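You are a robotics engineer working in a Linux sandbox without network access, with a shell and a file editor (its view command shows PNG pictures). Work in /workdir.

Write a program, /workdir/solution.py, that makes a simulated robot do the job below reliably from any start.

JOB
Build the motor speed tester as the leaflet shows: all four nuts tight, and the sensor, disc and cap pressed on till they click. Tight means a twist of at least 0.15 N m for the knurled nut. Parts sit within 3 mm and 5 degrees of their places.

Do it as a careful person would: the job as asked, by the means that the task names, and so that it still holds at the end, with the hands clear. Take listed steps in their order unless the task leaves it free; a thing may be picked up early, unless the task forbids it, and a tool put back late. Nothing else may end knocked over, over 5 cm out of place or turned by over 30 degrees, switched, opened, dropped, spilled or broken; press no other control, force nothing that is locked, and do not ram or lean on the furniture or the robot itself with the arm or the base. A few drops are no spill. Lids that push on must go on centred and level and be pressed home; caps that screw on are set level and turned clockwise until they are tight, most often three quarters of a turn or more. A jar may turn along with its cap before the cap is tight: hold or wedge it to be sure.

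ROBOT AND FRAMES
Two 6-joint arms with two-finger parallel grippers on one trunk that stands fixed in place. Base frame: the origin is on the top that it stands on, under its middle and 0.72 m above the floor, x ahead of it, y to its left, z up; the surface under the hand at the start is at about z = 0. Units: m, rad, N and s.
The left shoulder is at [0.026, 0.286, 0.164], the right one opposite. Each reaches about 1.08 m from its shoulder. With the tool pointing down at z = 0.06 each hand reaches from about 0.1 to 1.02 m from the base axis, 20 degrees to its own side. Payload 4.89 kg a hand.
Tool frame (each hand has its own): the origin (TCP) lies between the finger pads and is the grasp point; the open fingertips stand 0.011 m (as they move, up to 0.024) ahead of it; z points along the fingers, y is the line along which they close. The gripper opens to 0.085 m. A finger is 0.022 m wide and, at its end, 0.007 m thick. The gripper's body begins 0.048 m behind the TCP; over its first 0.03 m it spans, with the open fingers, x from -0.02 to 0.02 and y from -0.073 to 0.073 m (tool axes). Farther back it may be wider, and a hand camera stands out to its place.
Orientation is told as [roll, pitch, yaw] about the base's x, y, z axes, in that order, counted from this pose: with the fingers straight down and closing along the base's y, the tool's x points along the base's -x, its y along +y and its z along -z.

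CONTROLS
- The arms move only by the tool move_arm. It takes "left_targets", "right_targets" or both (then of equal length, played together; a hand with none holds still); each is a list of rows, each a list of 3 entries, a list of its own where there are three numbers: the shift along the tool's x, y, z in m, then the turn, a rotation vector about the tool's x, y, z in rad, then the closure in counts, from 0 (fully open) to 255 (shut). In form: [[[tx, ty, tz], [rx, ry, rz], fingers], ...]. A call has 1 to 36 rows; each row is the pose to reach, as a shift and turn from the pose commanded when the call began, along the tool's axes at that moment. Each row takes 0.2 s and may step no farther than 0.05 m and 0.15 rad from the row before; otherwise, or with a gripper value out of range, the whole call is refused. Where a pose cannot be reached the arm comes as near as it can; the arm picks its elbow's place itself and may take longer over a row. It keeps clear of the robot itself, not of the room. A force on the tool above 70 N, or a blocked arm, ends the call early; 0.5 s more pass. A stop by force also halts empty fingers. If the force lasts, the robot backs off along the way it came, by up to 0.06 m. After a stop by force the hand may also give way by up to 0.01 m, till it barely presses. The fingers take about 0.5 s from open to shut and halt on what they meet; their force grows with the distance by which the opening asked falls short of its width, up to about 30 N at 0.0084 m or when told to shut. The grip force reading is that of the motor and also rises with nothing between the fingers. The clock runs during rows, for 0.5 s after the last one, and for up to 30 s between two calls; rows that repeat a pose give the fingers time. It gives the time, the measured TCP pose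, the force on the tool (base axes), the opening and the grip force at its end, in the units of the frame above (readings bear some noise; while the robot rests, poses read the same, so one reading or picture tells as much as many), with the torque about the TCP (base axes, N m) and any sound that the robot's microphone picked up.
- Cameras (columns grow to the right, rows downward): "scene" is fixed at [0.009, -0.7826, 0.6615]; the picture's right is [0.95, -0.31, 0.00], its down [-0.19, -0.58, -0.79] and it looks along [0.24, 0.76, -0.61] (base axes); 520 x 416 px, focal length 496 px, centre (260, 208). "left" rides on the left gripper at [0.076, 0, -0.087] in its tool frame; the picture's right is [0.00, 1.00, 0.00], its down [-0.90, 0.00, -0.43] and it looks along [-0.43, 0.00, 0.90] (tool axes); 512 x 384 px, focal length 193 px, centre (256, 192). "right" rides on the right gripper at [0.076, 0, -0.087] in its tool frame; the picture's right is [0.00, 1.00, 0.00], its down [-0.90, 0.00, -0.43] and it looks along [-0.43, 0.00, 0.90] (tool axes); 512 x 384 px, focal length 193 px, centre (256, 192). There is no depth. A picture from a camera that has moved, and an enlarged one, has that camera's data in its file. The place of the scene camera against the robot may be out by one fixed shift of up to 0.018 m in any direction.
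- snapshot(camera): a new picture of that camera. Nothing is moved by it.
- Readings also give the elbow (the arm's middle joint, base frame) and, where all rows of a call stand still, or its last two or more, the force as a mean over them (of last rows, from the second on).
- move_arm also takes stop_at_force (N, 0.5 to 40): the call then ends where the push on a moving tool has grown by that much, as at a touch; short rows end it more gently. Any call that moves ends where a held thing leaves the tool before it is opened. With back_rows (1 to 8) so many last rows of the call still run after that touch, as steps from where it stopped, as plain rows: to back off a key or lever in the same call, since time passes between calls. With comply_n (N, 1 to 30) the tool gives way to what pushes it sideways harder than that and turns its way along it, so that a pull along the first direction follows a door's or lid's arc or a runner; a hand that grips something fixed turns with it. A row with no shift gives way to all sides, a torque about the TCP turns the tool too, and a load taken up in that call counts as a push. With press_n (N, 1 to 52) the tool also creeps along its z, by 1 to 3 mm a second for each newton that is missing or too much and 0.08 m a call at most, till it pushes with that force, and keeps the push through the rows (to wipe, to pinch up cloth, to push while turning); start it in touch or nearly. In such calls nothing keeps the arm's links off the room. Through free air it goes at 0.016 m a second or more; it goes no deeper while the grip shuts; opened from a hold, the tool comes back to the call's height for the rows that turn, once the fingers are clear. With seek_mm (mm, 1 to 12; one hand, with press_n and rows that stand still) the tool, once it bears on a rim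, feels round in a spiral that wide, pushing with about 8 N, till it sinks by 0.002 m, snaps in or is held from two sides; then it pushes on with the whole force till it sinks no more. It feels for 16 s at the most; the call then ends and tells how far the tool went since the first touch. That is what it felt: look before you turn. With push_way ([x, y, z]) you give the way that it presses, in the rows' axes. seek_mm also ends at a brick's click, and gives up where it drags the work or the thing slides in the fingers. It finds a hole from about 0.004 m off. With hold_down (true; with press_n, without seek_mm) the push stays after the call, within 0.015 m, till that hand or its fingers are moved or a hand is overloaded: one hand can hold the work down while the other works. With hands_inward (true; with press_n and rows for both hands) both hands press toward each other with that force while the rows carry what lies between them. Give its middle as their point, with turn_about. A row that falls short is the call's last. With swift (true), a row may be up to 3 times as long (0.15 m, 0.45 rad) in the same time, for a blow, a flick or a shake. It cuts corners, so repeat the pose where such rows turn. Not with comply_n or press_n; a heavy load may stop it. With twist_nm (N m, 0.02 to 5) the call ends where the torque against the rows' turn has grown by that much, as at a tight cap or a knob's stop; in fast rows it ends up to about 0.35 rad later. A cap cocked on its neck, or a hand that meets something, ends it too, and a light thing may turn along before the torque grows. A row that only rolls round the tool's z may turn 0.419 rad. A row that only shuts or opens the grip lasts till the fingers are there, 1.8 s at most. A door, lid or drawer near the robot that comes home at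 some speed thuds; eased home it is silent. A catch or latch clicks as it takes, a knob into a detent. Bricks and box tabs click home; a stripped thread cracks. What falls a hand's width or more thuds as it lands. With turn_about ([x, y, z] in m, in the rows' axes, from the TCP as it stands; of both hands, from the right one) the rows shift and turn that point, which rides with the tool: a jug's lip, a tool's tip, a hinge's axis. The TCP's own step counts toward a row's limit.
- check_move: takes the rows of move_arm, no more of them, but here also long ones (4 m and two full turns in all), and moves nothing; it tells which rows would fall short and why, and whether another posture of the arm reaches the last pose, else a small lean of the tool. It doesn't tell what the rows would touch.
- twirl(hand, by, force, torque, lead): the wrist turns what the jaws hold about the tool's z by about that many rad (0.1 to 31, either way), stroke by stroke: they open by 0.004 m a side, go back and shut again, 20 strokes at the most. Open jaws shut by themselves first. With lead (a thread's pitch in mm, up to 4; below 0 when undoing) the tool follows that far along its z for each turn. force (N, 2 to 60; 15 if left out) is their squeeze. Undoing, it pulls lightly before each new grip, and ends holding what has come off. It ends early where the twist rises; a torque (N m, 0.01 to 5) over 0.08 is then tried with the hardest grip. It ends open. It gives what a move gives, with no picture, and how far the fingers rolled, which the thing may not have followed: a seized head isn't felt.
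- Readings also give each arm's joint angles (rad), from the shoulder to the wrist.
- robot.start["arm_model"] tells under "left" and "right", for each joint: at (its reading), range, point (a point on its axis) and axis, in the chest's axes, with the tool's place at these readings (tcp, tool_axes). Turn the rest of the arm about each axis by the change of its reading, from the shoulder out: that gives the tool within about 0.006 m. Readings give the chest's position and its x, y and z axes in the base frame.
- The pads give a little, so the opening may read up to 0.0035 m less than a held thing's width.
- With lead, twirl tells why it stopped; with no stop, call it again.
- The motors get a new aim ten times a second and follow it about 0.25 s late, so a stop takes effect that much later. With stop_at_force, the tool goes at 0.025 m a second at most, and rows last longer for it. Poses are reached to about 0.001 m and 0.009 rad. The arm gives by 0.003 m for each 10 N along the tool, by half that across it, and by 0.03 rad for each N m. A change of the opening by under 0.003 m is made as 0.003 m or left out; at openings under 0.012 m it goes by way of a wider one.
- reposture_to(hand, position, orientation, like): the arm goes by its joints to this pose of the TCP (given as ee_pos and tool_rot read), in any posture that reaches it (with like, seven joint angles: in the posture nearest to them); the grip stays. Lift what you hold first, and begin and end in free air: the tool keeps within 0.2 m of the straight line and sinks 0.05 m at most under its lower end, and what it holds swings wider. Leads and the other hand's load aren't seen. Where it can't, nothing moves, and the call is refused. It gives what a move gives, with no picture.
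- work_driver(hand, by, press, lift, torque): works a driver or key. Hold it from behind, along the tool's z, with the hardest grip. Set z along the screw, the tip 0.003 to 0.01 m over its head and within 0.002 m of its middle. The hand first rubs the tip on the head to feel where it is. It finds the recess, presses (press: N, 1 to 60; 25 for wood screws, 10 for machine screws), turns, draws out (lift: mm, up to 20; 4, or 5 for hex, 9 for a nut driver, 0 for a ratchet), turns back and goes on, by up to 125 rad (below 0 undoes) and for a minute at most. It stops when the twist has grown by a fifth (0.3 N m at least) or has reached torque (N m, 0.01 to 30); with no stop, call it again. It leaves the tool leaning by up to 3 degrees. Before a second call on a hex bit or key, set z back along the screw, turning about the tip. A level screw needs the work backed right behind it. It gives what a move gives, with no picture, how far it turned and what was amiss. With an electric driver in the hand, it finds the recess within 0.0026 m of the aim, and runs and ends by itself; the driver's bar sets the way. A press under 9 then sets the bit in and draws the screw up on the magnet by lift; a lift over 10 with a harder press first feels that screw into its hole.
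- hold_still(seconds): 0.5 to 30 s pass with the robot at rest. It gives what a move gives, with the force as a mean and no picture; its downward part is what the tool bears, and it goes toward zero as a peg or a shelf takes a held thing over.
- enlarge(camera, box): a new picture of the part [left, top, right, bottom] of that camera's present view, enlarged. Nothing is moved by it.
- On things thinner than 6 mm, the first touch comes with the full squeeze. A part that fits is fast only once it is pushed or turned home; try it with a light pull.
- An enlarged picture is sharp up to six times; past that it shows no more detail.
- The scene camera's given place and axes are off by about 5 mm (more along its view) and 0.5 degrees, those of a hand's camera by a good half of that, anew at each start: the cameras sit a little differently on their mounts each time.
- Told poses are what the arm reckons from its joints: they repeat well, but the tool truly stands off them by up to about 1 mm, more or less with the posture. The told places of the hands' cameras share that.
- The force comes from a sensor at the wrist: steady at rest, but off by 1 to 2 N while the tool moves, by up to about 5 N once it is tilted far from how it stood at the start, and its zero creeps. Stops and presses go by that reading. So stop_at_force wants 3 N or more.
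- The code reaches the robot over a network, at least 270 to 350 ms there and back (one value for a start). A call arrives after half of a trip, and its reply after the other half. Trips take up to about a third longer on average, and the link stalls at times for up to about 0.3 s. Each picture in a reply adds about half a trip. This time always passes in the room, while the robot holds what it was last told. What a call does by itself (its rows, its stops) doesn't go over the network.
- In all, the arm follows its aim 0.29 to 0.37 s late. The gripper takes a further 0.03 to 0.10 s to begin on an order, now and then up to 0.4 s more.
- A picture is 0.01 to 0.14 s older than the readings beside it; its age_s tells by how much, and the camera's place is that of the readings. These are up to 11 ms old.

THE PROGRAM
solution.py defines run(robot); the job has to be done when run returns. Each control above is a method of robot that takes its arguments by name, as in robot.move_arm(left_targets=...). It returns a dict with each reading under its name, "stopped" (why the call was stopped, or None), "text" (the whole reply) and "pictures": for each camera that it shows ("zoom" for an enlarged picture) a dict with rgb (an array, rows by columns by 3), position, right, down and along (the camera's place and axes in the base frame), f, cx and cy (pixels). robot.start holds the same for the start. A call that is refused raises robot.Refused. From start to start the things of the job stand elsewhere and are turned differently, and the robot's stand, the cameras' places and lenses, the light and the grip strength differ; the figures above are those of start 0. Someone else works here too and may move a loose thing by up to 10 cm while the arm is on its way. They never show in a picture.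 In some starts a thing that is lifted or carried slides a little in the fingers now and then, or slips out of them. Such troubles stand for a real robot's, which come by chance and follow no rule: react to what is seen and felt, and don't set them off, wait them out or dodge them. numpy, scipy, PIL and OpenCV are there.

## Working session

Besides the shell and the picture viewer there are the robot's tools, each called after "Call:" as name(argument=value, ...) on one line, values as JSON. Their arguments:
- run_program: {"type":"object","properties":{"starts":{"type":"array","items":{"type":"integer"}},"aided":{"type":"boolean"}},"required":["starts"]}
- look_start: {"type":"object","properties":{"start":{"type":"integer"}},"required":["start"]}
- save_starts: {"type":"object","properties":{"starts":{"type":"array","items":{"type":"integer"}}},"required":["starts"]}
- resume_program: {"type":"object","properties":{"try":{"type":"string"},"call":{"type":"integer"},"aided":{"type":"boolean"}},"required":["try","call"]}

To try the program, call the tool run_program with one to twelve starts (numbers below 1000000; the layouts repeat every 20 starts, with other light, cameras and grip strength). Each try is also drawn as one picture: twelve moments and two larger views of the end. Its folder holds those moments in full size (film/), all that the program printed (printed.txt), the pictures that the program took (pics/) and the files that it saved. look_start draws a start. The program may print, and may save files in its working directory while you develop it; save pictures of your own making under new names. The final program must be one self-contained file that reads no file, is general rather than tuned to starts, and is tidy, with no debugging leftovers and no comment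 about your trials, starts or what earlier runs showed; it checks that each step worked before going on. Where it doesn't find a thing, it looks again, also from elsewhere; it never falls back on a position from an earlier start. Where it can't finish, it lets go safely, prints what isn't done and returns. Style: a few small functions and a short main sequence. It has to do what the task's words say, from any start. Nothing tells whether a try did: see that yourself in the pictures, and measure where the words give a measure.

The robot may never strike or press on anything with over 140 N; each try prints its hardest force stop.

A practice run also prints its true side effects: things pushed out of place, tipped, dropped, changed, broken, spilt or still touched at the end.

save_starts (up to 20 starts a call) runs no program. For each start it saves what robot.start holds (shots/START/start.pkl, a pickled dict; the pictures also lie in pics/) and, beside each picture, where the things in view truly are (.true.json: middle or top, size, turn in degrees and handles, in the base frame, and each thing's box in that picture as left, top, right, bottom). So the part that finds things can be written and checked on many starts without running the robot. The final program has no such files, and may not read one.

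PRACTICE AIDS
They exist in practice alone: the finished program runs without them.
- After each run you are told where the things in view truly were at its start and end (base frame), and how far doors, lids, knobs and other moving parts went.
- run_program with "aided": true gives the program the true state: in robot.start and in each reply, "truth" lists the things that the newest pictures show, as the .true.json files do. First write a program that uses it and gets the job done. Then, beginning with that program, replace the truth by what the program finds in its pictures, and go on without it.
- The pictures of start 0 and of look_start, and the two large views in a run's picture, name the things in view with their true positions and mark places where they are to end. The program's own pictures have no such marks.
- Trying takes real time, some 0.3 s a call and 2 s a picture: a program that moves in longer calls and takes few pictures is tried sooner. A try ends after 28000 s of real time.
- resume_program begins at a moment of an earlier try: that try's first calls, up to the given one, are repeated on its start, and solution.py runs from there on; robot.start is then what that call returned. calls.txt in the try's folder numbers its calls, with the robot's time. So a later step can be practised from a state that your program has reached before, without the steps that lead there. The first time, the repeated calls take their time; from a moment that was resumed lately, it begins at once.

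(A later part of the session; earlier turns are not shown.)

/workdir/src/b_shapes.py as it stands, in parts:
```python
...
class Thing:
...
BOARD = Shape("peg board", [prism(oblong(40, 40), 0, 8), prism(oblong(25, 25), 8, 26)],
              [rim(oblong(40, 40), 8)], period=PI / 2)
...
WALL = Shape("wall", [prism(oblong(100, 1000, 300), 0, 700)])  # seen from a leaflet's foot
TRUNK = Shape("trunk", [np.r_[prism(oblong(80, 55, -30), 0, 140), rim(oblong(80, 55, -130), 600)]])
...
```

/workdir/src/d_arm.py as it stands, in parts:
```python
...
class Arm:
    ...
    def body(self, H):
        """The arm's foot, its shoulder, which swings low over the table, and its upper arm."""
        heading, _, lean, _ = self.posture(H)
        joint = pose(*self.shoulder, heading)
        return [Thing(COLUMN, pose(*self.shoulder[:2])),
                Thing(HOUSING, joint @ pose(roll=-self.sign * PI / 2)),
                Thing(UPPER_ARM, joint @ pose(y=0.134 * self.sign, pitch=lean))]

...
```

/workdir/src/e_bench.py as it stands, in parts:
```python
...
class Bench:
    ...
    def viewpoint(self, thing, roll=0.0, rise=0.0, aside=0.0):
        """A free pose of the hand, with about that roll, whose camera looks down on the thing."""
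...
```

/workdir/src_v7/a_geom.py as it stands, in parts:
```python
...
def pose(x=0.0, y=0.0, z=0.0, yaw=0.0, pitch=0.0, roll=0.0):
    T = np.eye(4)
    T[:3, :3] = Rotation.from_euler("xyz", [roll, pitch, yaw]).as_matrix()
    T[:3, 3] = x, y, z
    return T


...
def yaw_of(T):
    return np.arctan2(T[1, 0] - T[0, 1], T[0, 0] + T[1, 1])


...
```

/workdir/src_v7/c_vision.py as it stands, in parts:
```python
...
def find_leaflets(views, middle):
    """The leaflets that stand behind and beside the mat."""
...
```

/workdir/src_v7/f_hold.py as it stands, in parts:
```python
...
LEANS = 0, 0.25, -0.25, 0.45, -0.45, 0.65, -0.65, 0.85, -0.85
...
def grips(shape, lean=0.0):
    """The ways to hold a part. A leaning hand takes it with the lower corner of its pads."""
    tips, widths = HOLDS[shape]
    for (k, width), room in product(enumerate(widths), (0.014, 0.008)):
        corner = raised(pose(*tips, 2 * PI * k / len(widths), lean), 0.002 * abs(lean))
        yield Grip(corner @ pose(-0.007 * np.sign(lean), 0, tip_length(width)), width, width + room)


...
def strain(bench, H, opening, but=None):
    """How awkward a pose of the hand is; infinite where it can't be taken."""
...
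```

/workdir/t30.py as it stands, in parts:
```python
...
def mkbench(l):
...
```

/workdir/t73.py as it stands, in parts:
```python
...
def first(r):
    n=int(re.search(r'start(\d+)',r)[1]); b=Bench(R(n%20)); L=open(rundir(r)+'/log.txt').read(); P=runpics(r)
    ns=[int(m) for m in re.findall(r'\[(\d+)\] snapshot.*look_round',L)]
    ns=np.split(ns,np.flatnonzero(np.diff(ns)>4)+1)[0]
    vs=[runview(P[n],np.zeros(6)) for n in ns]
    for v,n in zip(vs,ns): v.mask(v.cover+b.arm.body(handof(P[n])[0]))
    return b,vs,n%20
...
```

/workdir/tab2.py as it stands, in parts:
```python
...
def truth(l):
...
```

```bash
cd /workdir && cat src/g_build.py dev.py x_att.py
```

```text
# ---------------------------------------------------------------- building

@dataclass(eq=False)
class Step:
    """A part, the part that takes it, its seat there, and how deep it goes in.

    Proud is how far above its seat it may stop, before it is screwed or pressed home, without being caught.
    """
    shape: Shape
    host: Shape
    seat: np.ndarray
    ways_round: int
    depth: float
    proud: float


POST_STEPS = [Step(POST, BASE, pose(x / 1000, y / 1000, 0.014), 4, 0.106, 0.003) for x, y in STUDS]
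STEPS = (POST_STEPS + [Step(PLATE, BASE, pose(z=0.104), 2, 0.016, 0)]
         + [Step(NUT, BASE, pose(x / 1000, y / 1000, 0.112), 24, 0.008, 0.0065) for x, y in STUDS]
         + [Step(MOTOR, PLATE, pose(z=-0.061), 1, 0.076, 0.0025),
            Step(SENSOR, PLATE, pose(-0.039, 0, 0.001), 2, 0.007, 0.004),
            Step(DISC, MOTOR, pose(z=0.086), 1, 0.032, 0.0045),
            Step(CAP, DISC, pose(z=0.018), 24, 0.014, 0.0045)])
ATTEMPTS = 7


def seats(bench, step):
    """The poses in which the step's part may end."""
    host = next(thing for thing in bench.tester if thing.shape is step.host)
    return [host.pose @ step.seat @ pose(yaw=2 * PI * k / step.ways_round) for k in range(step.ways_round)]


def nearest_seat(bench, step, P):
    return min(seats(bench, step), key=lambda seat: abs(yaw_of(inv(seat) @ P)))


def height(bench, step):
    """How far the held part is above its seat."""
    return (bench.load(bench.arm.hand)[0].pose - seats(bench, step)[0])[2, 3]


def easiest_seat(bench, step, hand, width):
    """The seat that is easiest to serve with the hand so placed on the part, or None."""
    options = [(strain(bench, seat @ hand, width + 0.008), seat) for seat in seats(bench, step)]
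    cost, seat = min(options, key=lambda option: option[0])
    return seat if cost < np.inf else None


def fetch(bench, step, again):
    """Take up the step's part in such a way that it can go on its seat; if need be, stand it up first."""
    for part in bench.find_all(step.shape, fell=again):
        for _ in range(8):
            if part.shape is step.shape:
                leans = LEANS[:5] if step.shape is PLATE else [0]
                for grip in ranked_grips(bench, part, *(grips(part.shape, lean) for lean in leans)):
                    if easiest_seat(bench, step, grip.pose, grip.width) is not None:
                        return pick(bench, part, grip)
            placed = tip_up(bench, part) or move_aside(bench, part)
            part = placed and bench.find(placed)
            if not part:
                break
    raise Failed(f"no {step.shape.name} is to be seen within reach")


def line_up(bench, step):
    """Bring the held part just over its seat, going by fresh pictures of both."""
    def over_seat(height):
        return raised(nearest_seat(bench, step, seat) @ inv(bench.held.pose), step.depth + height)

    seat = easiest_seat(bench, step, inv(bench.held.pose), bench.arm.read("opening"))
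    if seat is None:
        raise Failed(f"the {step.shape.name} can't be brought to its seat")
    H = over_seat(0.03)
    if step.shape.radius > 0.04:
        H = max((H @ pose(y=aside) for aside in (0.085, -0.085)),
                key=lambda P: bench.allows(P) * bench.clearance(P))
    bench.go(H)
    bench.follow_tester()
    measure_held(bench)
    if apart(H, over_seat(0)) > 0.01:
        bench.arm.straight(over_seat(0.03))
    bench.arm.straight(over_seat(0.005))


def lower(bench, step):
    """Lower the part on to its seat, feeling for the hole wherever it catches."""
    arm = bench.arm
    for leeway in 0, 0.0015, 0.0015, 0.0015:
        arm.straight(raised(arm.aim, -height(bench, step) - 0.004), stop_at_force=8)
        before = height(bench, step)
        bench.robot.note("LEFT", step.shape.name, (1000 * step_to(nearest_seat(bench, step, bench.load(arm.hand)[0].pose), bench.load(arm.hand)[0].pose)).round(1))
        if before < step.proud + leeway:
            return
        arm.press(15, seek_mm=4)
        bench.robot.note("SOUGHT", step.shape.name, (1000 * step_to(nearest_seat(bench, step, bench.load(arm.hand)[0].pose), bench.load(arm.hand)[0].pose)).round(1))
        if before - height(bench, step) < 0.001:
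            measure_held(bench)
    raise Failed(f"the {step.shape.name} does not go in")


def tighten(bench, step):
    """Run the nut down its stud until it is both down and tight."""
    arm = bench.arm
    for _ in range(6):
        arm.hear(bench.robot.twirl(hand=arm.side, by=31, torque=0.25, lead=1.0))
        bench.robot.note("TWIRLED", height(bench, step) * 1000, arm.reply["stopped"])
        reason = arm.reply["stopped"] or ""
        if "twist" in reason and height(bench, step) < 0.0025:
            return
        if "nothing" in reason:
            raise Failed("the nut fell off its stud")
        z = arm.aim[2, 3] + max(0, 0.001 - height(bench, step))
        arm.straight(pose(*seats(bench, step)[0][:2, 3], z, yaw_of(arm.aim)))
    raise Failed("the nut does not come tight")


def click_home(bench, step):
    """Press the held part on until it clicks."""
    arm = bench.arm
    for force in 35, 50:
        arm.press(force)
        bench.robot.note("PRESSED", step.shape.name, height(bench, step) * 1000, arm.sounds)
        if re.search("snap|click", " ".join(arm.sounds)):
            return
    raise Failed(f"the {step.shape.name} did not click")


def look_at_seat(bench, step):
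    """The step's part as it is seen on its seat, or None."""
    shape = step.shape
    bench.tester.append(Thing(shape, seats(bench, step)[0]))
    try:
        part = bench.inspect(bench.tester[-1], (0.004, 0.004, 0.008 * (shape is not NUT), 0, 0, shape.play[5]))
        if not part or part.score < SURE and not (shape is NUT and bench.view.shows_colour(part)):
            return None
        if shape is not PLATE:
            bench.follow_tester()
        return part
    finally:
        bench.tester.pop()


def take_at_seat(bench, step):
    """Take hold of the part again if it is on its seat already, and turn it square."""
    part = look_at_seat(bench, step)
    for grip in ranked_grips(bench, part, grips(step.shape)) if part else []:
        bench.held = grasp(bench, part, grip)
        seat = nearest_seat(bench, step, part.pose)
        if abs(yaw_of(inv(seat) @ part.pose)) > 0.03 and step.ways_round < 24:
            bench.arm.straight(raised(seat, height(bench, step)) @ inv(bench.held.pose))
        return True
    return False


def confirm(bench, step, foot):
    """See that the part, let go of at this pose, sits in its place; then count it to the tester."""
    part = look_at_seat(bench, step)
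    if not part:
        raise Failed(f"the {step.shape.name} is not on its seat")
    seat = nearest_seat(bench, step, foot)
    miss = step_to(seat, part.pose)
    askew = wrap(miss[5], step.shape.period) if step.shape.period else 0
    bench.robot.note("CONFIRM", step.shape.name, (miss[:3] * 1000).round(1), np.degrees(askew).round(1))
    if np.hypot(*miss[:2]) > 0.0027 or miss[2] > 0.003 or abs(askew) > 0.055:
        raise Failed(f"the {step.shape.name} does not sit true")
    bench.tester.append(Thing(step.shape, seat @ pose(*miss[:2], 0, askew)))
    bench.arm.sounds.clear()


def turned_posts(bench):
    """The steps whose posts no longer stand square, before the plate covers them."""
    bench.go(bench.viewpoint(bench.deck()))
    bench.follow_tester()
    for step in POST_STEPS:
        seat = seats(bench, step)[0]
        post = min(bench.tester, key=lambda thing: apart(thing.pose, seat))
        seen = bench.spot(post, (0.003, 0.003, 0, 0, 0, 0.7))
        if not seen or abs(wrap(yaw_of(inv(seat) @ seen.pose), PI / 2)) > 0.07:
            bench.tester.remove(post)
            return [step]
    return []


def fit(bench, step, again):
    """Take the step's part, set it on its seat, make it fast, and see that it sits there."""
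    if bench.held or not (again and take_at_seat(bench, step)):
        if not bench.held:
            fetch(bench, step, again)
        line_up(bench, step)
        bench.arm.sounds.clear()
    lower(bench, step)
    foot = bench.load(bench.arm.hand)[0].pose
    if step.shape is NUT:
        tighten(bench, step)
    if step.shape in (SENSOR, DISC, CAP):
        click_home(bench, step)
    let_go(bench)
    confirm(bench, step, foot)


def back_off(bench):
    """Draw the hand back, letting go of whatever does not come along."""
    arm = bench.arm
    with suppress(Failed):
        if bench.held and arm.read("opening") > 0.003:
            if arm.straight(raised(arm.aim, 0.04), stop_at_force=12):
                return
    let_go(bench)


def get_ready(bench, step, mishaps):
    """Know how things stand. After a mishap, draw back and look round anew."""
    if mishaps:
        back_off(bench)
    if mishaps or not bench.survey:
        bench.idle.stand_aside()
        bench.take_stock()
    if bench.held and (mishaps % 2 == 0 or bench.held.shape is not step.shape or tilt_of(bench.held.pose) > 0.1):
        put_down(bench)
    if not bench.held:
        make_room(bench)


def withdraw(bench):
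    """Put down what the hand still holds, and lift the hand clear."""
    with suppress(Failed, bench.robot.Refused):
        back_off(bench)
        if bench.held:
            put_down(bench)
        bench.arm.straight(raised(bench.arm.aim, max(0, 0.28 - bench.arm.aim[2, 3])))


def run(robot):
    bench, todo, begun, mishaps = Bench(robot), list(STEPS), [], 0
    while todo and mishaps < ATTEMPTS and len(begun) < 3 * len(STEPS):
        try:
            get_ready(bench, todo[0], mishaps)
            if not begun and not bench.held:
                gather(bench)
            if todo[0].shape is PLATE and not bench.held:
                todo[:0] = turned_posts(bench)
            begun.append(todo[0])
            fit(bench, todo[0], again=begun.count(todo[0]) > 1)
            todo, mishaps = todo[1:], 0
        except (Failed, robot.Refused) as trouble:
            print(f"While at the {todo[0].shape.name}: {trouble}.")
            mishaps += 1
    withdraw(bench)
    print("Not fitted: " + ", ".join(step.shape.name for step in todo) if todo else "The tester is built.")


# ---------------------------------------------------------------- development only
import resource as _res, pickle as _pk, time as _time, traceback as _tb, sys as _sys
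_R=[None]
def _fmt(x):
    if isinstance(x,Thing):
        P=x.pose; return f"<{x.shape.name} {(P[:3,3]*1000).round(1).tolist()} yaw{np.degrees(yaw_of(P)):.1f} tilt{np.degrees(tilt_of(P)):.1f} s{x.score:.2f}>"
    if isinstance(x,np.ndarray): return str(x.round(4).tolist())
    return str(x)
class _Logged:
    def __init__(s, robot):
        s._r=robot; s.start=robot.start; s.Refused=robot.Refused; s._n=0; s._f=open('log.txt','w'); s.truth=robot.start.get('truth'); s.last=None
    def note(s,*a):
        print('##',*map(_fmt,a),file=s._f,flush=True)
    def __getattr__(s,name):
        fn=getattr(s._r,name)
        def call(**kw):
            s._n+=1
            short={k:(f'{len(v)} rows last {np.round(v[-1][0],4).tolist()} {np.round(v[-1][1],3).tolist()} {v[-1][2]}' if k.endswith('targets') else v) for k,v in kw.items()}
            st=[f.name for f in _tb.extract_stack()[:-1] if f.name not in('w','run','call','follow','<module>','<listcomp>') and 'solution' in f.filename]
            print(f'[{s._n}] {name} {short} <{"/".join(st[-3:])}> cpu={_time.process_time():.0f} rss={_res.getrusage(0).ru_maxrss//1024}',file=s._f)
            try: r=fn(**kw)
            except Exception as e:
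                print('   EXC',e,file=s._f,flush=True); raise
            side=next((k[:-8] for k in kw if k.endswith('_targets')),kw.get('hand'))
            skip=('joint angles','elbow','chest')+(('left_' if side=='right' else 'right_',) if side else ())
            if name not in('snapshot','enlarge'): print('    '+' | '.join(l for l in r['text'].split('\n') if l and not any(k in l for k in skip)).replace(f'{side}_',''),file=s._f,flush=True)
            for k,p in r.get('pictures',{}).items():
                q={a:b for a,b in p.items()}; q['rgb']=cv2.imencode('.jpg',p['rgb'][...,::-1],[1,97])[1]; q['n']=s._n; q['kind']=k; q['truth']=r.get('truth'); q['hand']=s.last
                with open('pics.pkl','ab') as f: _pk.dump(q,f)
            if 'left_ee_pos' in r: s.last={k:v for k,v in r.items() if k.startswith(('left_','right_'))}
            if r.get('truth'): s.truth=r['truth']
            return r
        return call
_vinit=View.__init__
def _vi(s,picture,mount,cover=()):
    _vinit(s,picture,mount,cover); s.n=_R[0]._n if _R[0] else 0
View.__init__=_vi
_measure=measure
def measure(thing,views,spread=None,others=()):
    r=_measure(thing,views,spread,others)
    if _QUIET is not None: _QUIET.append(r)
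    elif thing.shape is not LEAFLET:
        d=step_to(thing.pose@thing.pivot,r.pose@thing.pivot)
        _R[0].note('M',_sys._getframe(2 if _sys._getframe(1).f_code.co_name=='spot' else 1).f_code.co_name,[v.n for v in views],r,'d',(d[:3]*1000).round(1),np.degrees(d[3:]).round(1))
        with open('fits.pkl','ab') as f: _pk.dump(dict(who=_sys._getframe(1).f_code.co_name,n=[v.n for v in views],name=_KN.get(thing.shape,thing.shape.name),before=thing.pose,pose=r.pose,pivot=thing.pivot,score=r.score,mount=views[0].mount.copy(),spread=spread,others=[(o.shape.name,o.pose) for o in others]),f)
    return r
_cal=calibrate
def calibrate(thing,views):
    _cal(thing,views); _R[0].note('CAL',thing,(views[0].mount*1000).round(1))
_km=key_merits
def key_merits(thing,views):
    r=_km(thing,views); _R[0].note('KEY',thing.shape.name,np.sort(r[1])[::-1][:3].round(2)); return r
def _finit(s,*a):
    Exception.__init__(s,*a); _R[0].note('FAILED',*a)
Failed.__init__=_finit
class _P(_pk.Pickler):
    def persistent_id(s,o):
        if isinstance(o,Shape) and o.name!='hand': return ('shape',next(k for k,v in globals().items() if v is o))
        if isinstance(o,_Logged): return ('robot',)
        if isinstance(o,(Bench,Arm,Thing,View)) and False: return None
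        if isinstance(o,type) and o.__module__==__name__: return ('cls',o.__name__)
        if isinstance(o,Survey):
            e,seen=o.edges(0.0); return ('survey',o.grid[0,0],o.grid.shape,np.packbits(seen&(np.linalg.norm(cv2.blur(e,(2,2)),axis=2)<.4)))
class _U(_pk.Unpickler):
    def persistent_load(s,p):
        if p[0]=='shape': return globals()[p[1]]
        if p[0]=='cls': return globals()[p[1]]
        if p[0]=='survey':
            o=Survey([],0); n,m,_=p[2]; o.grid=p[1]+CELL*np.dstack(np.meshgrid(np.arange(m),np.arange(n))); o.layers[0.0]=np.zeros((n,m,2),np.float32),np.unpackbits(p[3])[:n*m].reshape(n,m)>0; return o
        return _R[0] if p[0]=='robot' else None
def _state(bench):
    import copy
    b=copy.copy(bench); b.view=None; b.marks=np.float16(b.marks).round(1); b.arm=copy.copy(b.arm); b.idle=copy.copy(b.idle); b.arm.reply=b.idle.reply=None
    b.lens=copy.copy(b.lens); b.lens.colour=b.lens.tone=b.lens.field=None; b.lens.clear=np.uint8(b.lens.clear)
    import io,zlib
    h=io.BytesIO(); _P(h).dump(b); open(f'state_{_R[0]._n}.z','wb').write(zlib.compress(h.getvalue()))
_fit=fit
def fit(bench,step,again):
    _R[0].note('STEP',len(bench.tester),step.shape.name,'after call',_R[0]._n,'t',bench.arm.reply['time']); _state(bench)
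    if _STOP and len(bench.tester)>=_STOP: raise _Stop
    return _fit(bench,step,again)
class _Stop(Exception): pass
_STOP=None
_ts=Bench.take_stock
def _ts2(s):
    _ts(s); _R[0].note('STOCK',*[f'{t.shape.name[:5]}({t.pose[0,3]*1000:.0f},{t.pose[1,3]*1000:.0f}){t.score:.2f}' for t in s.loose if t.shape is not POST])
Bench.take_stock=_ts2
_RESUME=None
_Bench=Bench
_binit=Bench.__init__
def _bi(s,robot):
    if _RESUME is None: return _binit(s,robot)
    import io,zlib,base64
    b=_U(io.BytesIO(zlib.decompress(base64.b64decode(_RESUME[1])))).load(); robot._n=_RESUME[0]
    b.arm.reply=b.idle.reply=robot.start; robot.last={k:v for k,v in robot.start.items() if k.startswith(('left_','right_'))}
    s.__dict__.update(b.__dict__); s.__dict__.setdefault('rounds',1); s.__dict__.setdefault('tried',[]); STEPS[:]=STEPS[len(s.tester)-1:]
    s.survey.candidates=lambda *a:[]
Bench.__init__=_bi
_run=run
def run(robot):
    _R[0]=_Logged(robot)
    with suppress(_Stop): _run(_R[0])
_KN={v:k for k,v in list(globals().items()) if isinstance(v,Fallen)}
def _fmt(x,_f=_fmt): return _f(x).replace(x.shape.name,_KN[x.shape]) if isinstance(x,Thing) and x.shape in _KN else _f(x)
_rec=Bench.recognise
def _rec2(s,shape,place):
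    global _QUIET
    _QUIET=[]
    try: r=_rec(s,shape,place)
    finally: q,_QUIET=_QUIET,None
    _R[0].note('RECOG',_R[0]._n,shape.name,(place[:2,3]*1000).round(),r,[(_KN.get(t.shape,'UP'),round(float(t.score),2)) for t in sorted(q,key=lambda t:-t.score)[:3]]); return r
Bench.recognise=_rec2
_QUIET=None
_pd=put_down
def put_down(bench,keep_free=()):
    r=_pd(bench,keep_free); _R[0].note('PUT',r); return r
ATTEMPTS=4
```

```bash
cd /workdir && cat lib.py t30.py t72.py t73.py t74.py ed.py; cat t75.py t76.py; ls runs | tail -30
```

```text
import glob
for _f in sorted(glob.glob('/workdir/src/[a-y]_*.py')): exec(compile(open(_f).read(),_f,'exec'))
from dat import load
import pickle,time,sys
np.set_printoptions(precision=4,suppress=True,linewidth=170)
def hand_of(pic):
    C=np.eye(4); C[:3]=np.transpose([pic[k] for k in("right","down","along","position")])
    M=np.eye(4); a=np.arctan2(.43,.9); M[:3]=np.array([[0,1,0],[np.cos(a),0,np.sin(a)],[np.sin(a),0,-np.cos(a)],[-.076,0,.087]]).T
    return C@inv(M)
def mkview(pic,mount=None,w=85): return View(pic,np.zeros(6) if mount is None else mount,[Thing(gripper(w),hand_of(pic))])
NAMES={'steel base':BASE,'top plate':PLATE,'square post':POST,'test motor':MOTOR,'speed sensor':SENSOR,'striped disc':DISC,'shaft cap':CAP,'knurled nut':NUT}
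def show(view,things,scale=1):
    im=np.uint8(view.colour[...,::-1]).copy(); im[view.clear<.5]=im[view.clear<.5]//2+np.uint8([60,0,0])
    im=cv2.resize(im,None,fx=scale,fy=scale)
    for t in things:
        vis=view.visible(t)
        for (u,v),s in zip(view.pixels(moved(t.pose,t.shape.edges)),vis):
            if s: cv2.circle(im,(int(u*scale*8-4),int(v*scale*8-4)),8,(0,0,255),-1,cv2.LINE_AA,3)
    return im
def tile(ims,n,name='pics/g.png'):
    H=max(i.shape[0] for i in ims);W=max(i.shape[1] for i in ims); ims=[np.pad(i,((0,H-i.shape[0]),(0,W-i.shape[1]),(0,0))) for i in ims]
    while len(ims)%n: ims.append(ims[0]*0)
    cv2.imwrite(name,np.vstack([np.hstack(ims[i:i+n]) for i in range(0,len(ims),n)]))
class FakeRobot:
    def __init__(s,n): s.start=pickle.load(open(f'/workdir/shots/{n%20}/start.pkl','rb'))
def armview(pic,mount,arm,w=85):
    H=hand_of(pic); v=View(pic,mount); v.mask([Thing(gripper(w),H)]+(arm.body(H) if arm.posture(H) else [])); return v
SH={(k if isinstance(s,Fallen) else s.name):s for k,s in list(globals().items()) if isinstance(s,Shape)}
def unpickle(f):
    out=[]
    try:
        with open(f,'rb') as h:
            while True: out.append(pickle.load(h))
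    except (EOFError,FileNotFoundError): return out
def rundir(r): return sorted(glob.glob(f'/workdir/runs/*{r}') or glob.glob(f'/workdir/runs/*_start{r}'))[-1]
def runpics(r):
    P={}
    for q in unpickle(rundir(r)+'/pics.pkl'): P[q['n']]=q
    return P
def runfits(r): return unpickle(rundir(r)+'/fits.pkl')
def decode(q): return dict(q,rgb=cv2.imdecode(q['rgb'],1)[...,::-1].copy())
def handof(q):
    h=q['hand']; side=min(('left','right'),key=lambda s:np.linalg.norm(np.subtract(h[s+'_ee_pos'],q['position'])))
    return pose(*h[side+'_ee_pos'],*h[side+'_tool_rot'][::-1]),h[side+'_opening']
def runview(q,mount):
    H,w=handof(q); return View(decode(q),mount,[Thing(gripper(max(0,round(w*1000)-2)),H)])
# offline: plan drags from the truth
from lib import *
from tab2 import truth
class R(FakeRobot):
    def note(s,*a): pass
def mkbench(l):
    b=Bench(R(l)); T=truth(l)
    for t in T:
        P=pose(*t['centre'][:2],t['foot_top_z'][0],np.radians(t['yaw']))
        if t['name']=='steel base': b.tester=[Thing(BASE,P)]
        elif t['name'] in NAMES: b.loose.append(Thing(NAMES[t['name']],P))
        elif 'leaflet' in t['name']:
            P=pose(t['centre'][0]-.0965,t['centre'][1]); b.scenery+=[Thing(LEAFLET,P),Thing(WALL,P)]
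    ps=[t.pose for t in b.loose if t.shape is POST]
    b.loose.insert(0,Thing(BOARD,pose(*np.mean([p[:2,3] for p in ps],0),0,yaw_of(ps[0]))))
    b.view=b.lens; return b
if __name__=='__main__':
  for l in 1,6,10,5:
    b=mkbench(l); base=b.deck(); t0=time.time()
    if l==10: b.loose=[t for t in b.loose if t.shape is not MOTOR]
    base.pose = max((base.pose, base.pose @ pose(yaw=PI)),key=lambda P: apart(P @ pose(0.08), pose(*b.arm.shoulder)))
    holds=ranked_grips(b,base); drag,w=plan_drag(b,base,holds[0]); g=drag_path(base.pose,*drag,1)[0]
    print(l,len(holds),round(stud_reach(b,base.pose),3),np.round(drag,3),[(p.shape.name,p.pose[:2,3]) for p in w],g[:2,3],np.degrees(yaw_of(g)).round(),round(time.time()-t0))
from t30 import *
def bench(l):
    b=mkbench(l); lf=[t for t in b.scenery if t.shape is LEAFLET]
    b.scenery=[Thing(WALL,pose(np.median([t.pose[0,3] for t in lf]))),Thing(TRUNK,pose())]+b.idle.body(pose(*b.idle.shoulder[:2],.35,-1.4*b.idle.sign)@pose(.485-.065*b.idle.sign))+lf
    return b
if __name__=='__main__':
  l=int(sys.argv[1]); sh=SH[sys.argv[2]]; b=bench(l); b.loose=[]; b.tester=[]
  ys=b.arm.shoulder[1]+np.arange(.42,-.45,-.03) if l==12 else np.arange(.3,-.65,-.03)
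  print('      '+' '.join(f'{100*y:3.0f}' for y in ys))
  for x in np.arange(.26,-.08,-.04):
    row=''
    for y in ys:
        p=Thing(sh,pose(x,y,0,.3))
        if min(np.hypot(x-.06,abs(y)-.42)-.076-sh.radius,p.gap(b.scenery[1]))<0: row+='   #'; continue
        try: b.viewpoint(p); v=' '
        except OutOfReach: v='v'
        c='-'
        for k,lean in enumerate(LEANS):
            gs=[g for g in grips(sh,lean)][1::2]
            if any(strain(b,p.pose@g.pose,g.opening)<np.inf for g in gs[::max(1,len(gs)//12)]): c=str((k+1)//2); break
        row+=f'  {v}{c}'
    print(f'{x:5.2f}'+row,flush=True)
from t30 import *
import re
def first(r):
    n=int(re.search(r'start(\d+)',r)[1]); b=Bench(R(n%20)); L=open(rundir(r)+'/log.txt').read(); P=runpics(r)
    ns=[int(m) for m in re.findall(r'\[(\d+)\] snapshot.*look_round',L)]
    ns=np.split(ns,np.flatnonzero(np.diff(ns)>4)+1)[0]
    vs=[runview(P[n],np.zeros(6)) for n in ns]
    for v,n in zip(vs,ns): v.mask(v.cover+b.arm.body(handof(P[n])[0]))
    return b,vs,n%20
if __name__=='__main__':
  for f in sorted(glob.glob('runs/02[78]_start*')+glob.glob('runs/030_start*')):
    b,vs,l=first(f[5:]); lf=find_leaflets(vs,b.middle)
    T=[t for t in truth(l) if 'leaflet' in t['name']]
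    print(f[5:],len(vs),round(b.middle,2),[(*(t.pose[:2,3]*1000).round().astype(int).tolist(),round(np.degrees(yaw_of(t.pose))),round(float(t.score),2)) for t in lf],'|',[(round(1000*t['centre'][0]-96.5),round(1000*t['centre'][1])) for t in T],flush=True)
from t72 import *
b=Bench(R(2)); lf=[Thing(LEAFLET,pose(.536,-.077,0,-.035)),Thing(LEAFLET,pose(.53,-.701))]
b.scenery=[Thing(WALL,pose(.531)),Thing(TRUNK,pose())]+lf
b.arm.opening=.024; b.arm.reply=dict(b.arm.reply,right_opening=.024)
b.arm.aim=pose(.6034,-.43,.1733,.785); out=[]
b.arm.travel=lambda p: out.extend(p)
b.go(pose(.5861,-.559,.1732,-1.046))
T=Thing(LEAFLET,pose(.53,-.69))
for P in out: print(P[:3,3].round(3),round(yaw_of(P),2),round(b.clearance(P),3),round(b.fingers(P).gap(T),3),b.allows(P),np.round(b.arm.posture(P)[:3],2))
def sub(f,a,b,n=1):
    f='/workdir/'+f; s=open(f).read(); assert a in s,(f,a); open(f,'w').write(s.replace(a,b) if n==0 else s.replace(a,b,n))
def between(f,a,b,new):
    f='/workdir/'+f; s=open(f).read(); i=s.index(a); j=s.index(b,i+1) if b else len(s); open(f,'w').write(s[:i]+new+s[j:])
from lib import *
import json
ims=[]
for l in range(20):
    v=View(FakeRobot(l).start['pictures']['scene'],np.zeros(6))
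    if v.camera[2,3]>.8: continue
    d=json.load(open(glob.glob(f'/workdir/shots/{l}/pics/*scene*.true.json')[0])); d=d if isinstance(d,list) else d['things']
    im=cv2.resize(np.uint8(v.colour[...,::-1]),None,fx=1.5,fy=1.5)
    for t in d:
        if 'leaflet' in t['name']:
            P=pose(*t['centre'][:2],0,np.radians(t['yaw']+90))@pose(-.0965)
            for (x,y) in v.pixels(moved(P,dotted(frame(np.array([(0,-210),(0,210),(193,210),(193,-210)]),0,.1)[:1],10)[0])).tolist()+v.pixels(moved(P,LEAFLET.edges)).tolist(): cv2.circle(im,(int(x*1.5),int(y*1.5)),1,(0,0,255),-1)
    ims.append(im); print(l,v.camera[:3,3])
tile(ims[:4],2)
from t73 import *
for r in '030_start182','030_start188','030_start195','028_start161','028_start174':
    b,vs,l=first(r); L=open(rundir(r)+'/log.txt').read()
    mount=np.array(eval(re.search(r'CAL <.*?> (\[.*\])',L)[1]))/1000
    for v in vs: v.mount=mount
    lf=[t for t in find_leaflets(vs,b.middle) if abs(t.pose[1,3]-b.middle)<.65]
    for t in lf:
        o=[]
        for run in 135,145,153,160,170,193:
            S=Shape("leaflet",[np.array([(x, y, z) for y in (-210, 210) for x, z in ((0, 0), (run, 265), (193, 0))])],[np.array([(0, -210, 0), (0, 210, 0), (run, 210, 265), (run, -210, 265)])], spacing=10)
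            m=measure(Thing(S,t.pose),vs,(0.02, 0.03, 0, 0, 0, 0.07)); o.append((run,round(float(m.score),2),*(m.pose[:2,3]*1000).round().astype(int).tolist()))
        print(r,o)
027_start142
027_start146
027_start149
027_start150
027_start152
027_start153
027_start154
027_start157
027_start159
028_start160
028_start161
028_start164
028_start165
028_start166
028_start170
028_start172
028_start174
028_start177
028_start179
029_start170
030_start182
030_start183
030_start187
030_start188
030_start189
030_start191
030_start193
030_start195
030_start196
030_start198
```

```bash
cd /workdir && cat > t77.py <<'EOF'
from t73 import *
for f in sorted(glob.glob('runs/028_start*')+glob.glob('runs/030_start*'),key=lambda f:int(f[14:])%20):
    b0,vs,l=first(f[5:]); lf=find_leaflets(vs,b0.middle)
    T=[t for t in truth(l) if 'leaflet' in t['name']]
    b=mkbench(l)
    wall=Thing(WALL,pose(np.median([x.pose[0,3] for x in lf] or [.45])))
    b.scenery=[wall,Thing(TRUNK,pose())]+b.idle.body(pose(*b.idle.shoulder[:2],.35,-1.4*b.idle.sign)@pose(.485-.065*b.idle.sign))+lf
    print(l,f[5:],[(*(t.pose[:2,3]*1000).round().astype(int).tolist(),round(np.degrees(yaw_of(t.pose))),round(float(t.score),2)) for t in lf],'|',[(round(1000*t['centre'][0]-96.5),round(1000*t['centre'][1])) for t in T],flush=True)
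    bad=[]
    for p in b.loose:
        if p.shape is BOARD: continue
        try: b.viewpoint(p); v=''
        except OutOfReach: v='NOVIEW'
        c=None
        for k,lean in enumerate(LEANS):
            gs=list(grips(p.shape,lean))
            if any(strain(b,p.pose@g.pose,g.opening,p)<np.inf for g in gs): c=lean; break
        if v or c!=0: bad.append((p.shape.name,p.pose[:2,3].round(3).tolist(),v,c))
    print('    ',bad,flush=True)
EOF
timeout 560 python3 t77.py
```

```text
14 028_start160 [(532, -100, 0, 0.56), (533, -702, 0, 0.57), (532, 621, 0, 0.69)] | []
     [('sensor', [0.13, 0.311], '', 0.65), ('nut', [0.243, 0.487], '', 0.25), ('nut', [0.568, 0.807], '', None), ('nut', [0.211, 0.555], '', 0.25)]
14 028_start161 [(543, 564, 0, 0.88), (529, -90, 0, 0.9), (530, 1219, 0, 1.0)] | []
     [('sensor', [0.13, 0.311], '', 0.65), ('nut', [0.243, 0.487], '', 0.25), ('nut', [0.211, 0.555], '', 0.25)]
14 030_start182 [(536, -80, -2, 0.63), (530, -690, 0, 0.69), (531, 626, 0, 0.75)] | []
     [('sensor', [0.13, 0.311], '', 0.65), ('nut', [0.243, 0.487], '', 0.25), ('nut', [0.568, 0.807], '', None), ('nut', [0.211, 0.555], '', 0.25)]
14 030_start183 [(537, -233, 0, 0.59), (531, -789, 0, 0.65), (529, 526, 0, 0.68)] | []
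     [('sensor', [0.13, 0.311], '', 0.65), ('nut', [0.243, 0.487], '', 0.25), ('nut', [0.211, 0.555], '', 0.25)]
14 028_start164 [(489, -111, 0, 0.67), (478, -690, 0, 0.63), (479, 621, 0, 0.93)] | []
     [('top plate', [0.465, 0.516], '', None), ('sensor', [0.13, 0.311], '', 0.65), ('nut', [0.243, 0.487], '', 0.25), ('nut', [0.568, 0.807], '', None), ('nut', [0.211, 0.555], '', 0.25)]
14 028_start165 [(527, 500, 0, 0.6), (528, -97, 0, 0.66), (527, 1226, 0, 0.66)] | []
     [('sensor', [0.13, 0.311], '', 0.65), ('nut', [0.243, 0.487], '', 0.25), ('nut', [0.211, 0.555], '', 0.25)]
14 028_start166 [(472, 582, 0, 0.75), (480, -39, 0, 0.94), (481, 1270, -1, 0.71)] | []
     [('top plate', [0.465, 0.516], '', None), ('sensor', [0.13, 0.311], '', 0.65), ('nut', [0.243, 0.487], '', 0.25), ('nut', [0.568, 0.807], '', None), ('nut', [0.211, 0.555], '', 0.25)]
14 030_start187 [(523, -94, 1, 0.6), (532, -691, 0, 0.6), (530, 628, 0, 0.72)] | []
     [('sensor', [0.13, 0.311], '', 0.65), ('nut', [0.243, 0.487], '', 0.25), ('nut', [0.568, 0.807], '', None), ('nut', [0.211, 0.555], '', 0.25)]
14 030_start188 [(533, -90, 1, 0.89), (534, -692, 0, 0.92), (532, 617, 0, 1.0)] | []
     [('sensor', [0.13, 0.311], '', 0.65), ('nut', [0.243, 0.487], '', 0.25), ('nut', [0.568, 0.807], '', None), ('nut', [0.211, 0.555], '', 0.25)]
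14 030_start189 [(532, -700, 0, 0.68), (530, -111, 3, 0.64), (529, 624, 0, 0.69)] | []
     [('sensor', [0.13, 0.311], '', 0.65), ('nut', [0.243, 0.487], '', 0.25), ('nut', [0.568, 0.807], '', None), ('nut', [0.211, 0.555], '', 0.25)]
8 028_start170 [(531, -89, 0, 0.93), (535, 541, -3, 0.84), (549, 1231, -4, 0.05)] | [(530, -86), (530, -690)]
     [('disc', [0.221, -0.338], '', -0.25)]
14 030_start191 [(539, -84, 0, 0.6), (531, -688, 0, 0.75), (533, 627, 0, 0.66)] | []
     [('sensor', [0.13, 0.311], '', 0.65), ('nut', [0.243, 0.487], '', 0.25), ('nut', [0.568, 0.807], '', None), ('nut', [0.211, 0.555], '', 0.25)]
10 028_start172 [(532, 499, -1, 0.62), (525, -90, 0, 0.65), (533, 1232, -1, 0.38)] | [(530, -90)]
     [('post', [0.352, 0.698], '', None), ('post', [0.395, 0.69], '', 0.65), ('post', [0.344, 0.655], '', None), ('post', [0.387, 0.647], '', 0.65), ('motor', [0.234, 0.337], '', 0.25), ('nut', [0.22, 0.709], '', None), ('nut', [0.493, 0.673], '', 0.25), ('nut', [0.227, 0.817], 'NOVIEW', None), ('nut', [0.17, 0.515], '', None), ('cap', [0.11, 0.224], '', 0.25)]
14 030_start193 [(531, -95, 0, 0.85), (531, -684, 0, 0.86), (533, 626, 0, 0.7)] | []
     [('sensor', [0.13, 0.311], '', 0.65), ('nut', [0.243, 0.487], '', 0.25), ('nut', [0.568, 0.807], '', None), ('nut', [0.211, 0.555], '', 0.25)]
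14 028_start174 [(527, 489, -1, 0.81), (530, -91, 0, 0.76), (530, 1219, 0, 0.97)] | []
     [('sensor', [0.13, 0.311], '', 0.65), ('nut', [0.243, 0.487], '', 0.25), ('nut', [0.211, 0.555], '', 0.25)]
14 030_start195 [(539, -73, -1, 0.89), (531, -692, 0, 0.86), (531, 614, 0, 0.97)] | []
     [('sensor', [0.13, 0.311], '', 0.65), ('nut', [0.243, 0.487], '', 0.25), ('nut', [0.568, 0.807], '', None), ('nut', [0.211, 0.555], '', 0.25)]
14 030_start196 [(440, -69, -1, 0.58), (431, -692, 0, 0.63), (432, 621, -1, 0.51)] | []
     [('top plate', [0.465, 0.516], '', None), ('sensor', [0.13, 0.311], '', 0.65), ('nut', [0.243, 0.487], '', 0.25), ('nut', [0.568, 0.807], '', None), ('nut', [0.211, 0.555], '', 0.25)]
14 028_start177 [(530, -690, 0, 0.97), (525, -139, 2, 0.96), (528, 618, 0, 0.99)] | []
     [('sensor', [0.13, 0.311], '', 0.65), ('nut', [0.243, 0.487], '', 0.25), ('nut', [0.568, 0.807], '', None), ('nut', [0.211, 0.555], '', 0.25)]
14 030_start198 [(531, -77, 0, 0.69), (532, -688, 0, 0.75), (531, 624, 0, 0.75)] | []
     [('sensor', [0.13, 0.311], '', 0.65), ('nut', [0.243, 0.487], '', 0.25), ('nut', [0.568, 0.807], '', None), ('nut', [0.211, 0.555], '', 0.25)]
8 028_start179 [(531, 9, 0, 0.87), (539, 624, -1, 0.65), (593, 1079, -1, 0.31)] | [(530, -86), (530, -690)]
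     [('disc', [0.221, -0.338], '', -0.25)]
```

```bash
cd /workdir && sed -i 's/return b,vs,n%20/return b,vs,int(re.search(r"start(\\d+)",r)[1])%20/' t73.py && timeout 560 python3 t77.py
```

```text
0 028_start160 [(532, -100, 0, 0.56), (533, -702, 0, 0.57), (532, 621, 0, 0.69)] | [(530, -100)]
     [('cap', [0.15, -0.287], '', 0.45)]
1 028_start161 [(543, 564, 0, 0.88), (529, -90, 0, 0.9), (530, 1219, 0, 1.0)] | [(530, -90)]
     [('nut', [0.19, 0.669], '', 0.45), ('nut', [0.215, 0.766], '', 0.45), ('nut', [0.218, 0.602], '', 0.25)]
2 030_start182 [(536, -80, -2, 0.63), (530, -690, 0, 0.69), (531, 626, 0, 0.75)] | [(530, -690), (536, -86)]
     [('disc', [0.288, -0.357], '', 0.25)]
3 030_start183 [(537, -233, 0, 0.59), (531, -789, 0, 0.65), (529, 526, 0, 0.68)] | []
     [('sensor', [0.223, -0.48], '', -0.25)]
4 028_start164 [(489, -111, 0, 0.67), (478, -690, 0, 0.63), (479, 621, 0, 0.93)] | [(490, -112), (480, -690)]
     [('disc', [0.236, -0.306], '', 0.25), ('cap', [0.127, -0.308], '', -0.45)]
5 028_start165 [(527, 500, 0, 0.6), (528, -97, 0, 0.66), (527, 1226, 0, 0.66)] | []
     [('sensor', [0.172, 0.385], '', -0.65), ('cap', [0.19, 0.316], '', 0.45), ('nut', [0.173, 0.584], '', 0.25)]
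6 028_start166 [(472, 582, 0, 0.75), (480, -39, 0, 0.94), (481, 1270, -1, 0.71)] | [(480, -40)]
     [('sensor', [0.168, 0.311], '', 0.65), ('disc', [0.27, 0.312], '', 0.25), ('cap', [0.199, 0.415], '', 0.65)]
7 030_start187 [(523, -94, 1, 0.6), (532, -691, 0, 0.6), (530, 628, 0, 0.72)] | [(522, -96), (530, -690)]
     [('cap', [0.203, -0.237], '', 0.25)]
8 030_start188 [(533, -90, 1, 0.89), (534, -692, 0, 0.92), (532, 617, 0, 1.0)] | [(530, -86), (530, -690)]
     [('disc', [0.221, -0.338], '', -0.25)]
9 030_start189 [(532, -700, 0, 0.68), (530, -111, 3, 0.64), (529, 624, 0, 0.69)] | [(530, -690)]
     [('disc', [0.267, -0.381], '', 0.25), ('cap', [0.166, -0.276], '', -0.25), ('nut', [0.476, 0.192], '', 0.25)]
10 028_start170 [(531, -89, 0, 0.93), (535, 541, -3, 0.84), (549, 1231, -4, 0.05)] | [(530, -90)]
     [('post', [0.352, 0.698], '', None), ('post', [0.395, 0.69], '', 0.65), ('post', [0.344, 0.655], '', None), ('post', [0.387, 0.647], '', 0.65), ('motor', [0.234, 0.337], '', 0.25), ('nut', [0.22, 0.709], '', None), ('nut', [0.493, 0.673], '', 0.25), ('nut', [0.227, 0.817], 'NOVIEW', None), ('nut', [0.17, 0.515], '', None), ('cap', [0.11, 0.224], '', 0.25)]
11 030_start191 [(539, -84, 0, 0.6), (531, -688, 0, 0.75), (533, 627, 0, 0.66)] | [(536, -85)]
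     []
12 028_start172 [(532, 499, -1, 0.62), (525, -90, 0, 0.65), (533, 1232, -1, 0.38)] | [(536, 493)]
     [('post', [0.398, 0.733], '', 0.65), ('post', [0.438, 0.753], '', 0.45), ('post', [0.418, 0.694], '', 0.45), ('post', [0.457, 0.713], '', 0.25), ('motor', [0.236, 0.357], '', 0.25), ('disc', [0.075, 0.293], '', 0.65), ('nut', [0.25, 0.56], '', 0.45), ('nut', [0.226, 0.459], '', 0.45), ('nut', [0.312, 0.688], '', None), ('nut', [0.197, 0.592], '', None)]
13 030_start193 [(531, -95, 0, 0.85), (531, -684, 0, 0.86), (533, 626, 0, 0.7)] | [(530, -100), (530, -690)]
     []
14 028_start174 [(527, 489, -1, 0.81), (530, -91, 0, 0.76), (530, 1219, 0, 0.97)] | []
     [('sensor', [0.13, 0.311], '', 0.65), ('nut', [0.243, 0.487], '', 0.25), ('nut', [0.211, 0.555], '', 0.25)]
15 030_start195 [(539, -73, -1, 0.89), (531, -692, 0, 0.86), (531, 614, 0, 0.97)] | [(530, -690), (538, -72)]
     [('cap', [0.198, -0.435], '', -0.45)]
16 030_start196 [(440, -69, -1, 0.58), (431, -692, 0, 0.63), (432, 621, -1, 0.51)] | [(438, -67), (430, -690)]
     [('sensor', [0.529, -0.33], '', None), ('cap', [0.157, -0.243], '', 0.25), ('nut', [0.104, -0.022], '', -0.25)]
17 028_start177 [(530, -690, 0, 0.97), (525, -139, 2, 0.96), (528, 618, 0, 0.99)] | []
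     [('disc', [0.246, -0.342], '', 0.25), ('nut', [0.188, 0.03], '', None)]
18 030_start198 [(531, -77, 0, 0.69), (532, -688, 0, 0.75), (531, 624, 0, 0.75)] | [(528, -78)]
     [('disc', [0.186, -0.302], '', -0.25)]
19 028_start179 [(531, 9, 0, 0.87), (539, 624, -1, 0.65), (593, 1079, -1, 0.31)] | [(540, 624), (530, 10)]
     [('post', [0.368, 0.86], '', 0.65), ('post', [0.406, 0.838], '', 0.65), ('post', [0.346, 0.821], '', 0.65), ('post', [0.384, 0.8], '', 0.45), ('motor', [0.23, 0.389], '', 0.45), ('nut', [0.275, 0.749], '', None), ('nut', [0.232, 0.803], '', None), ('nut', [0.235, 0.651], '', 0.65), ('nut', [0.191, 0.507], '', 0.45)]
```

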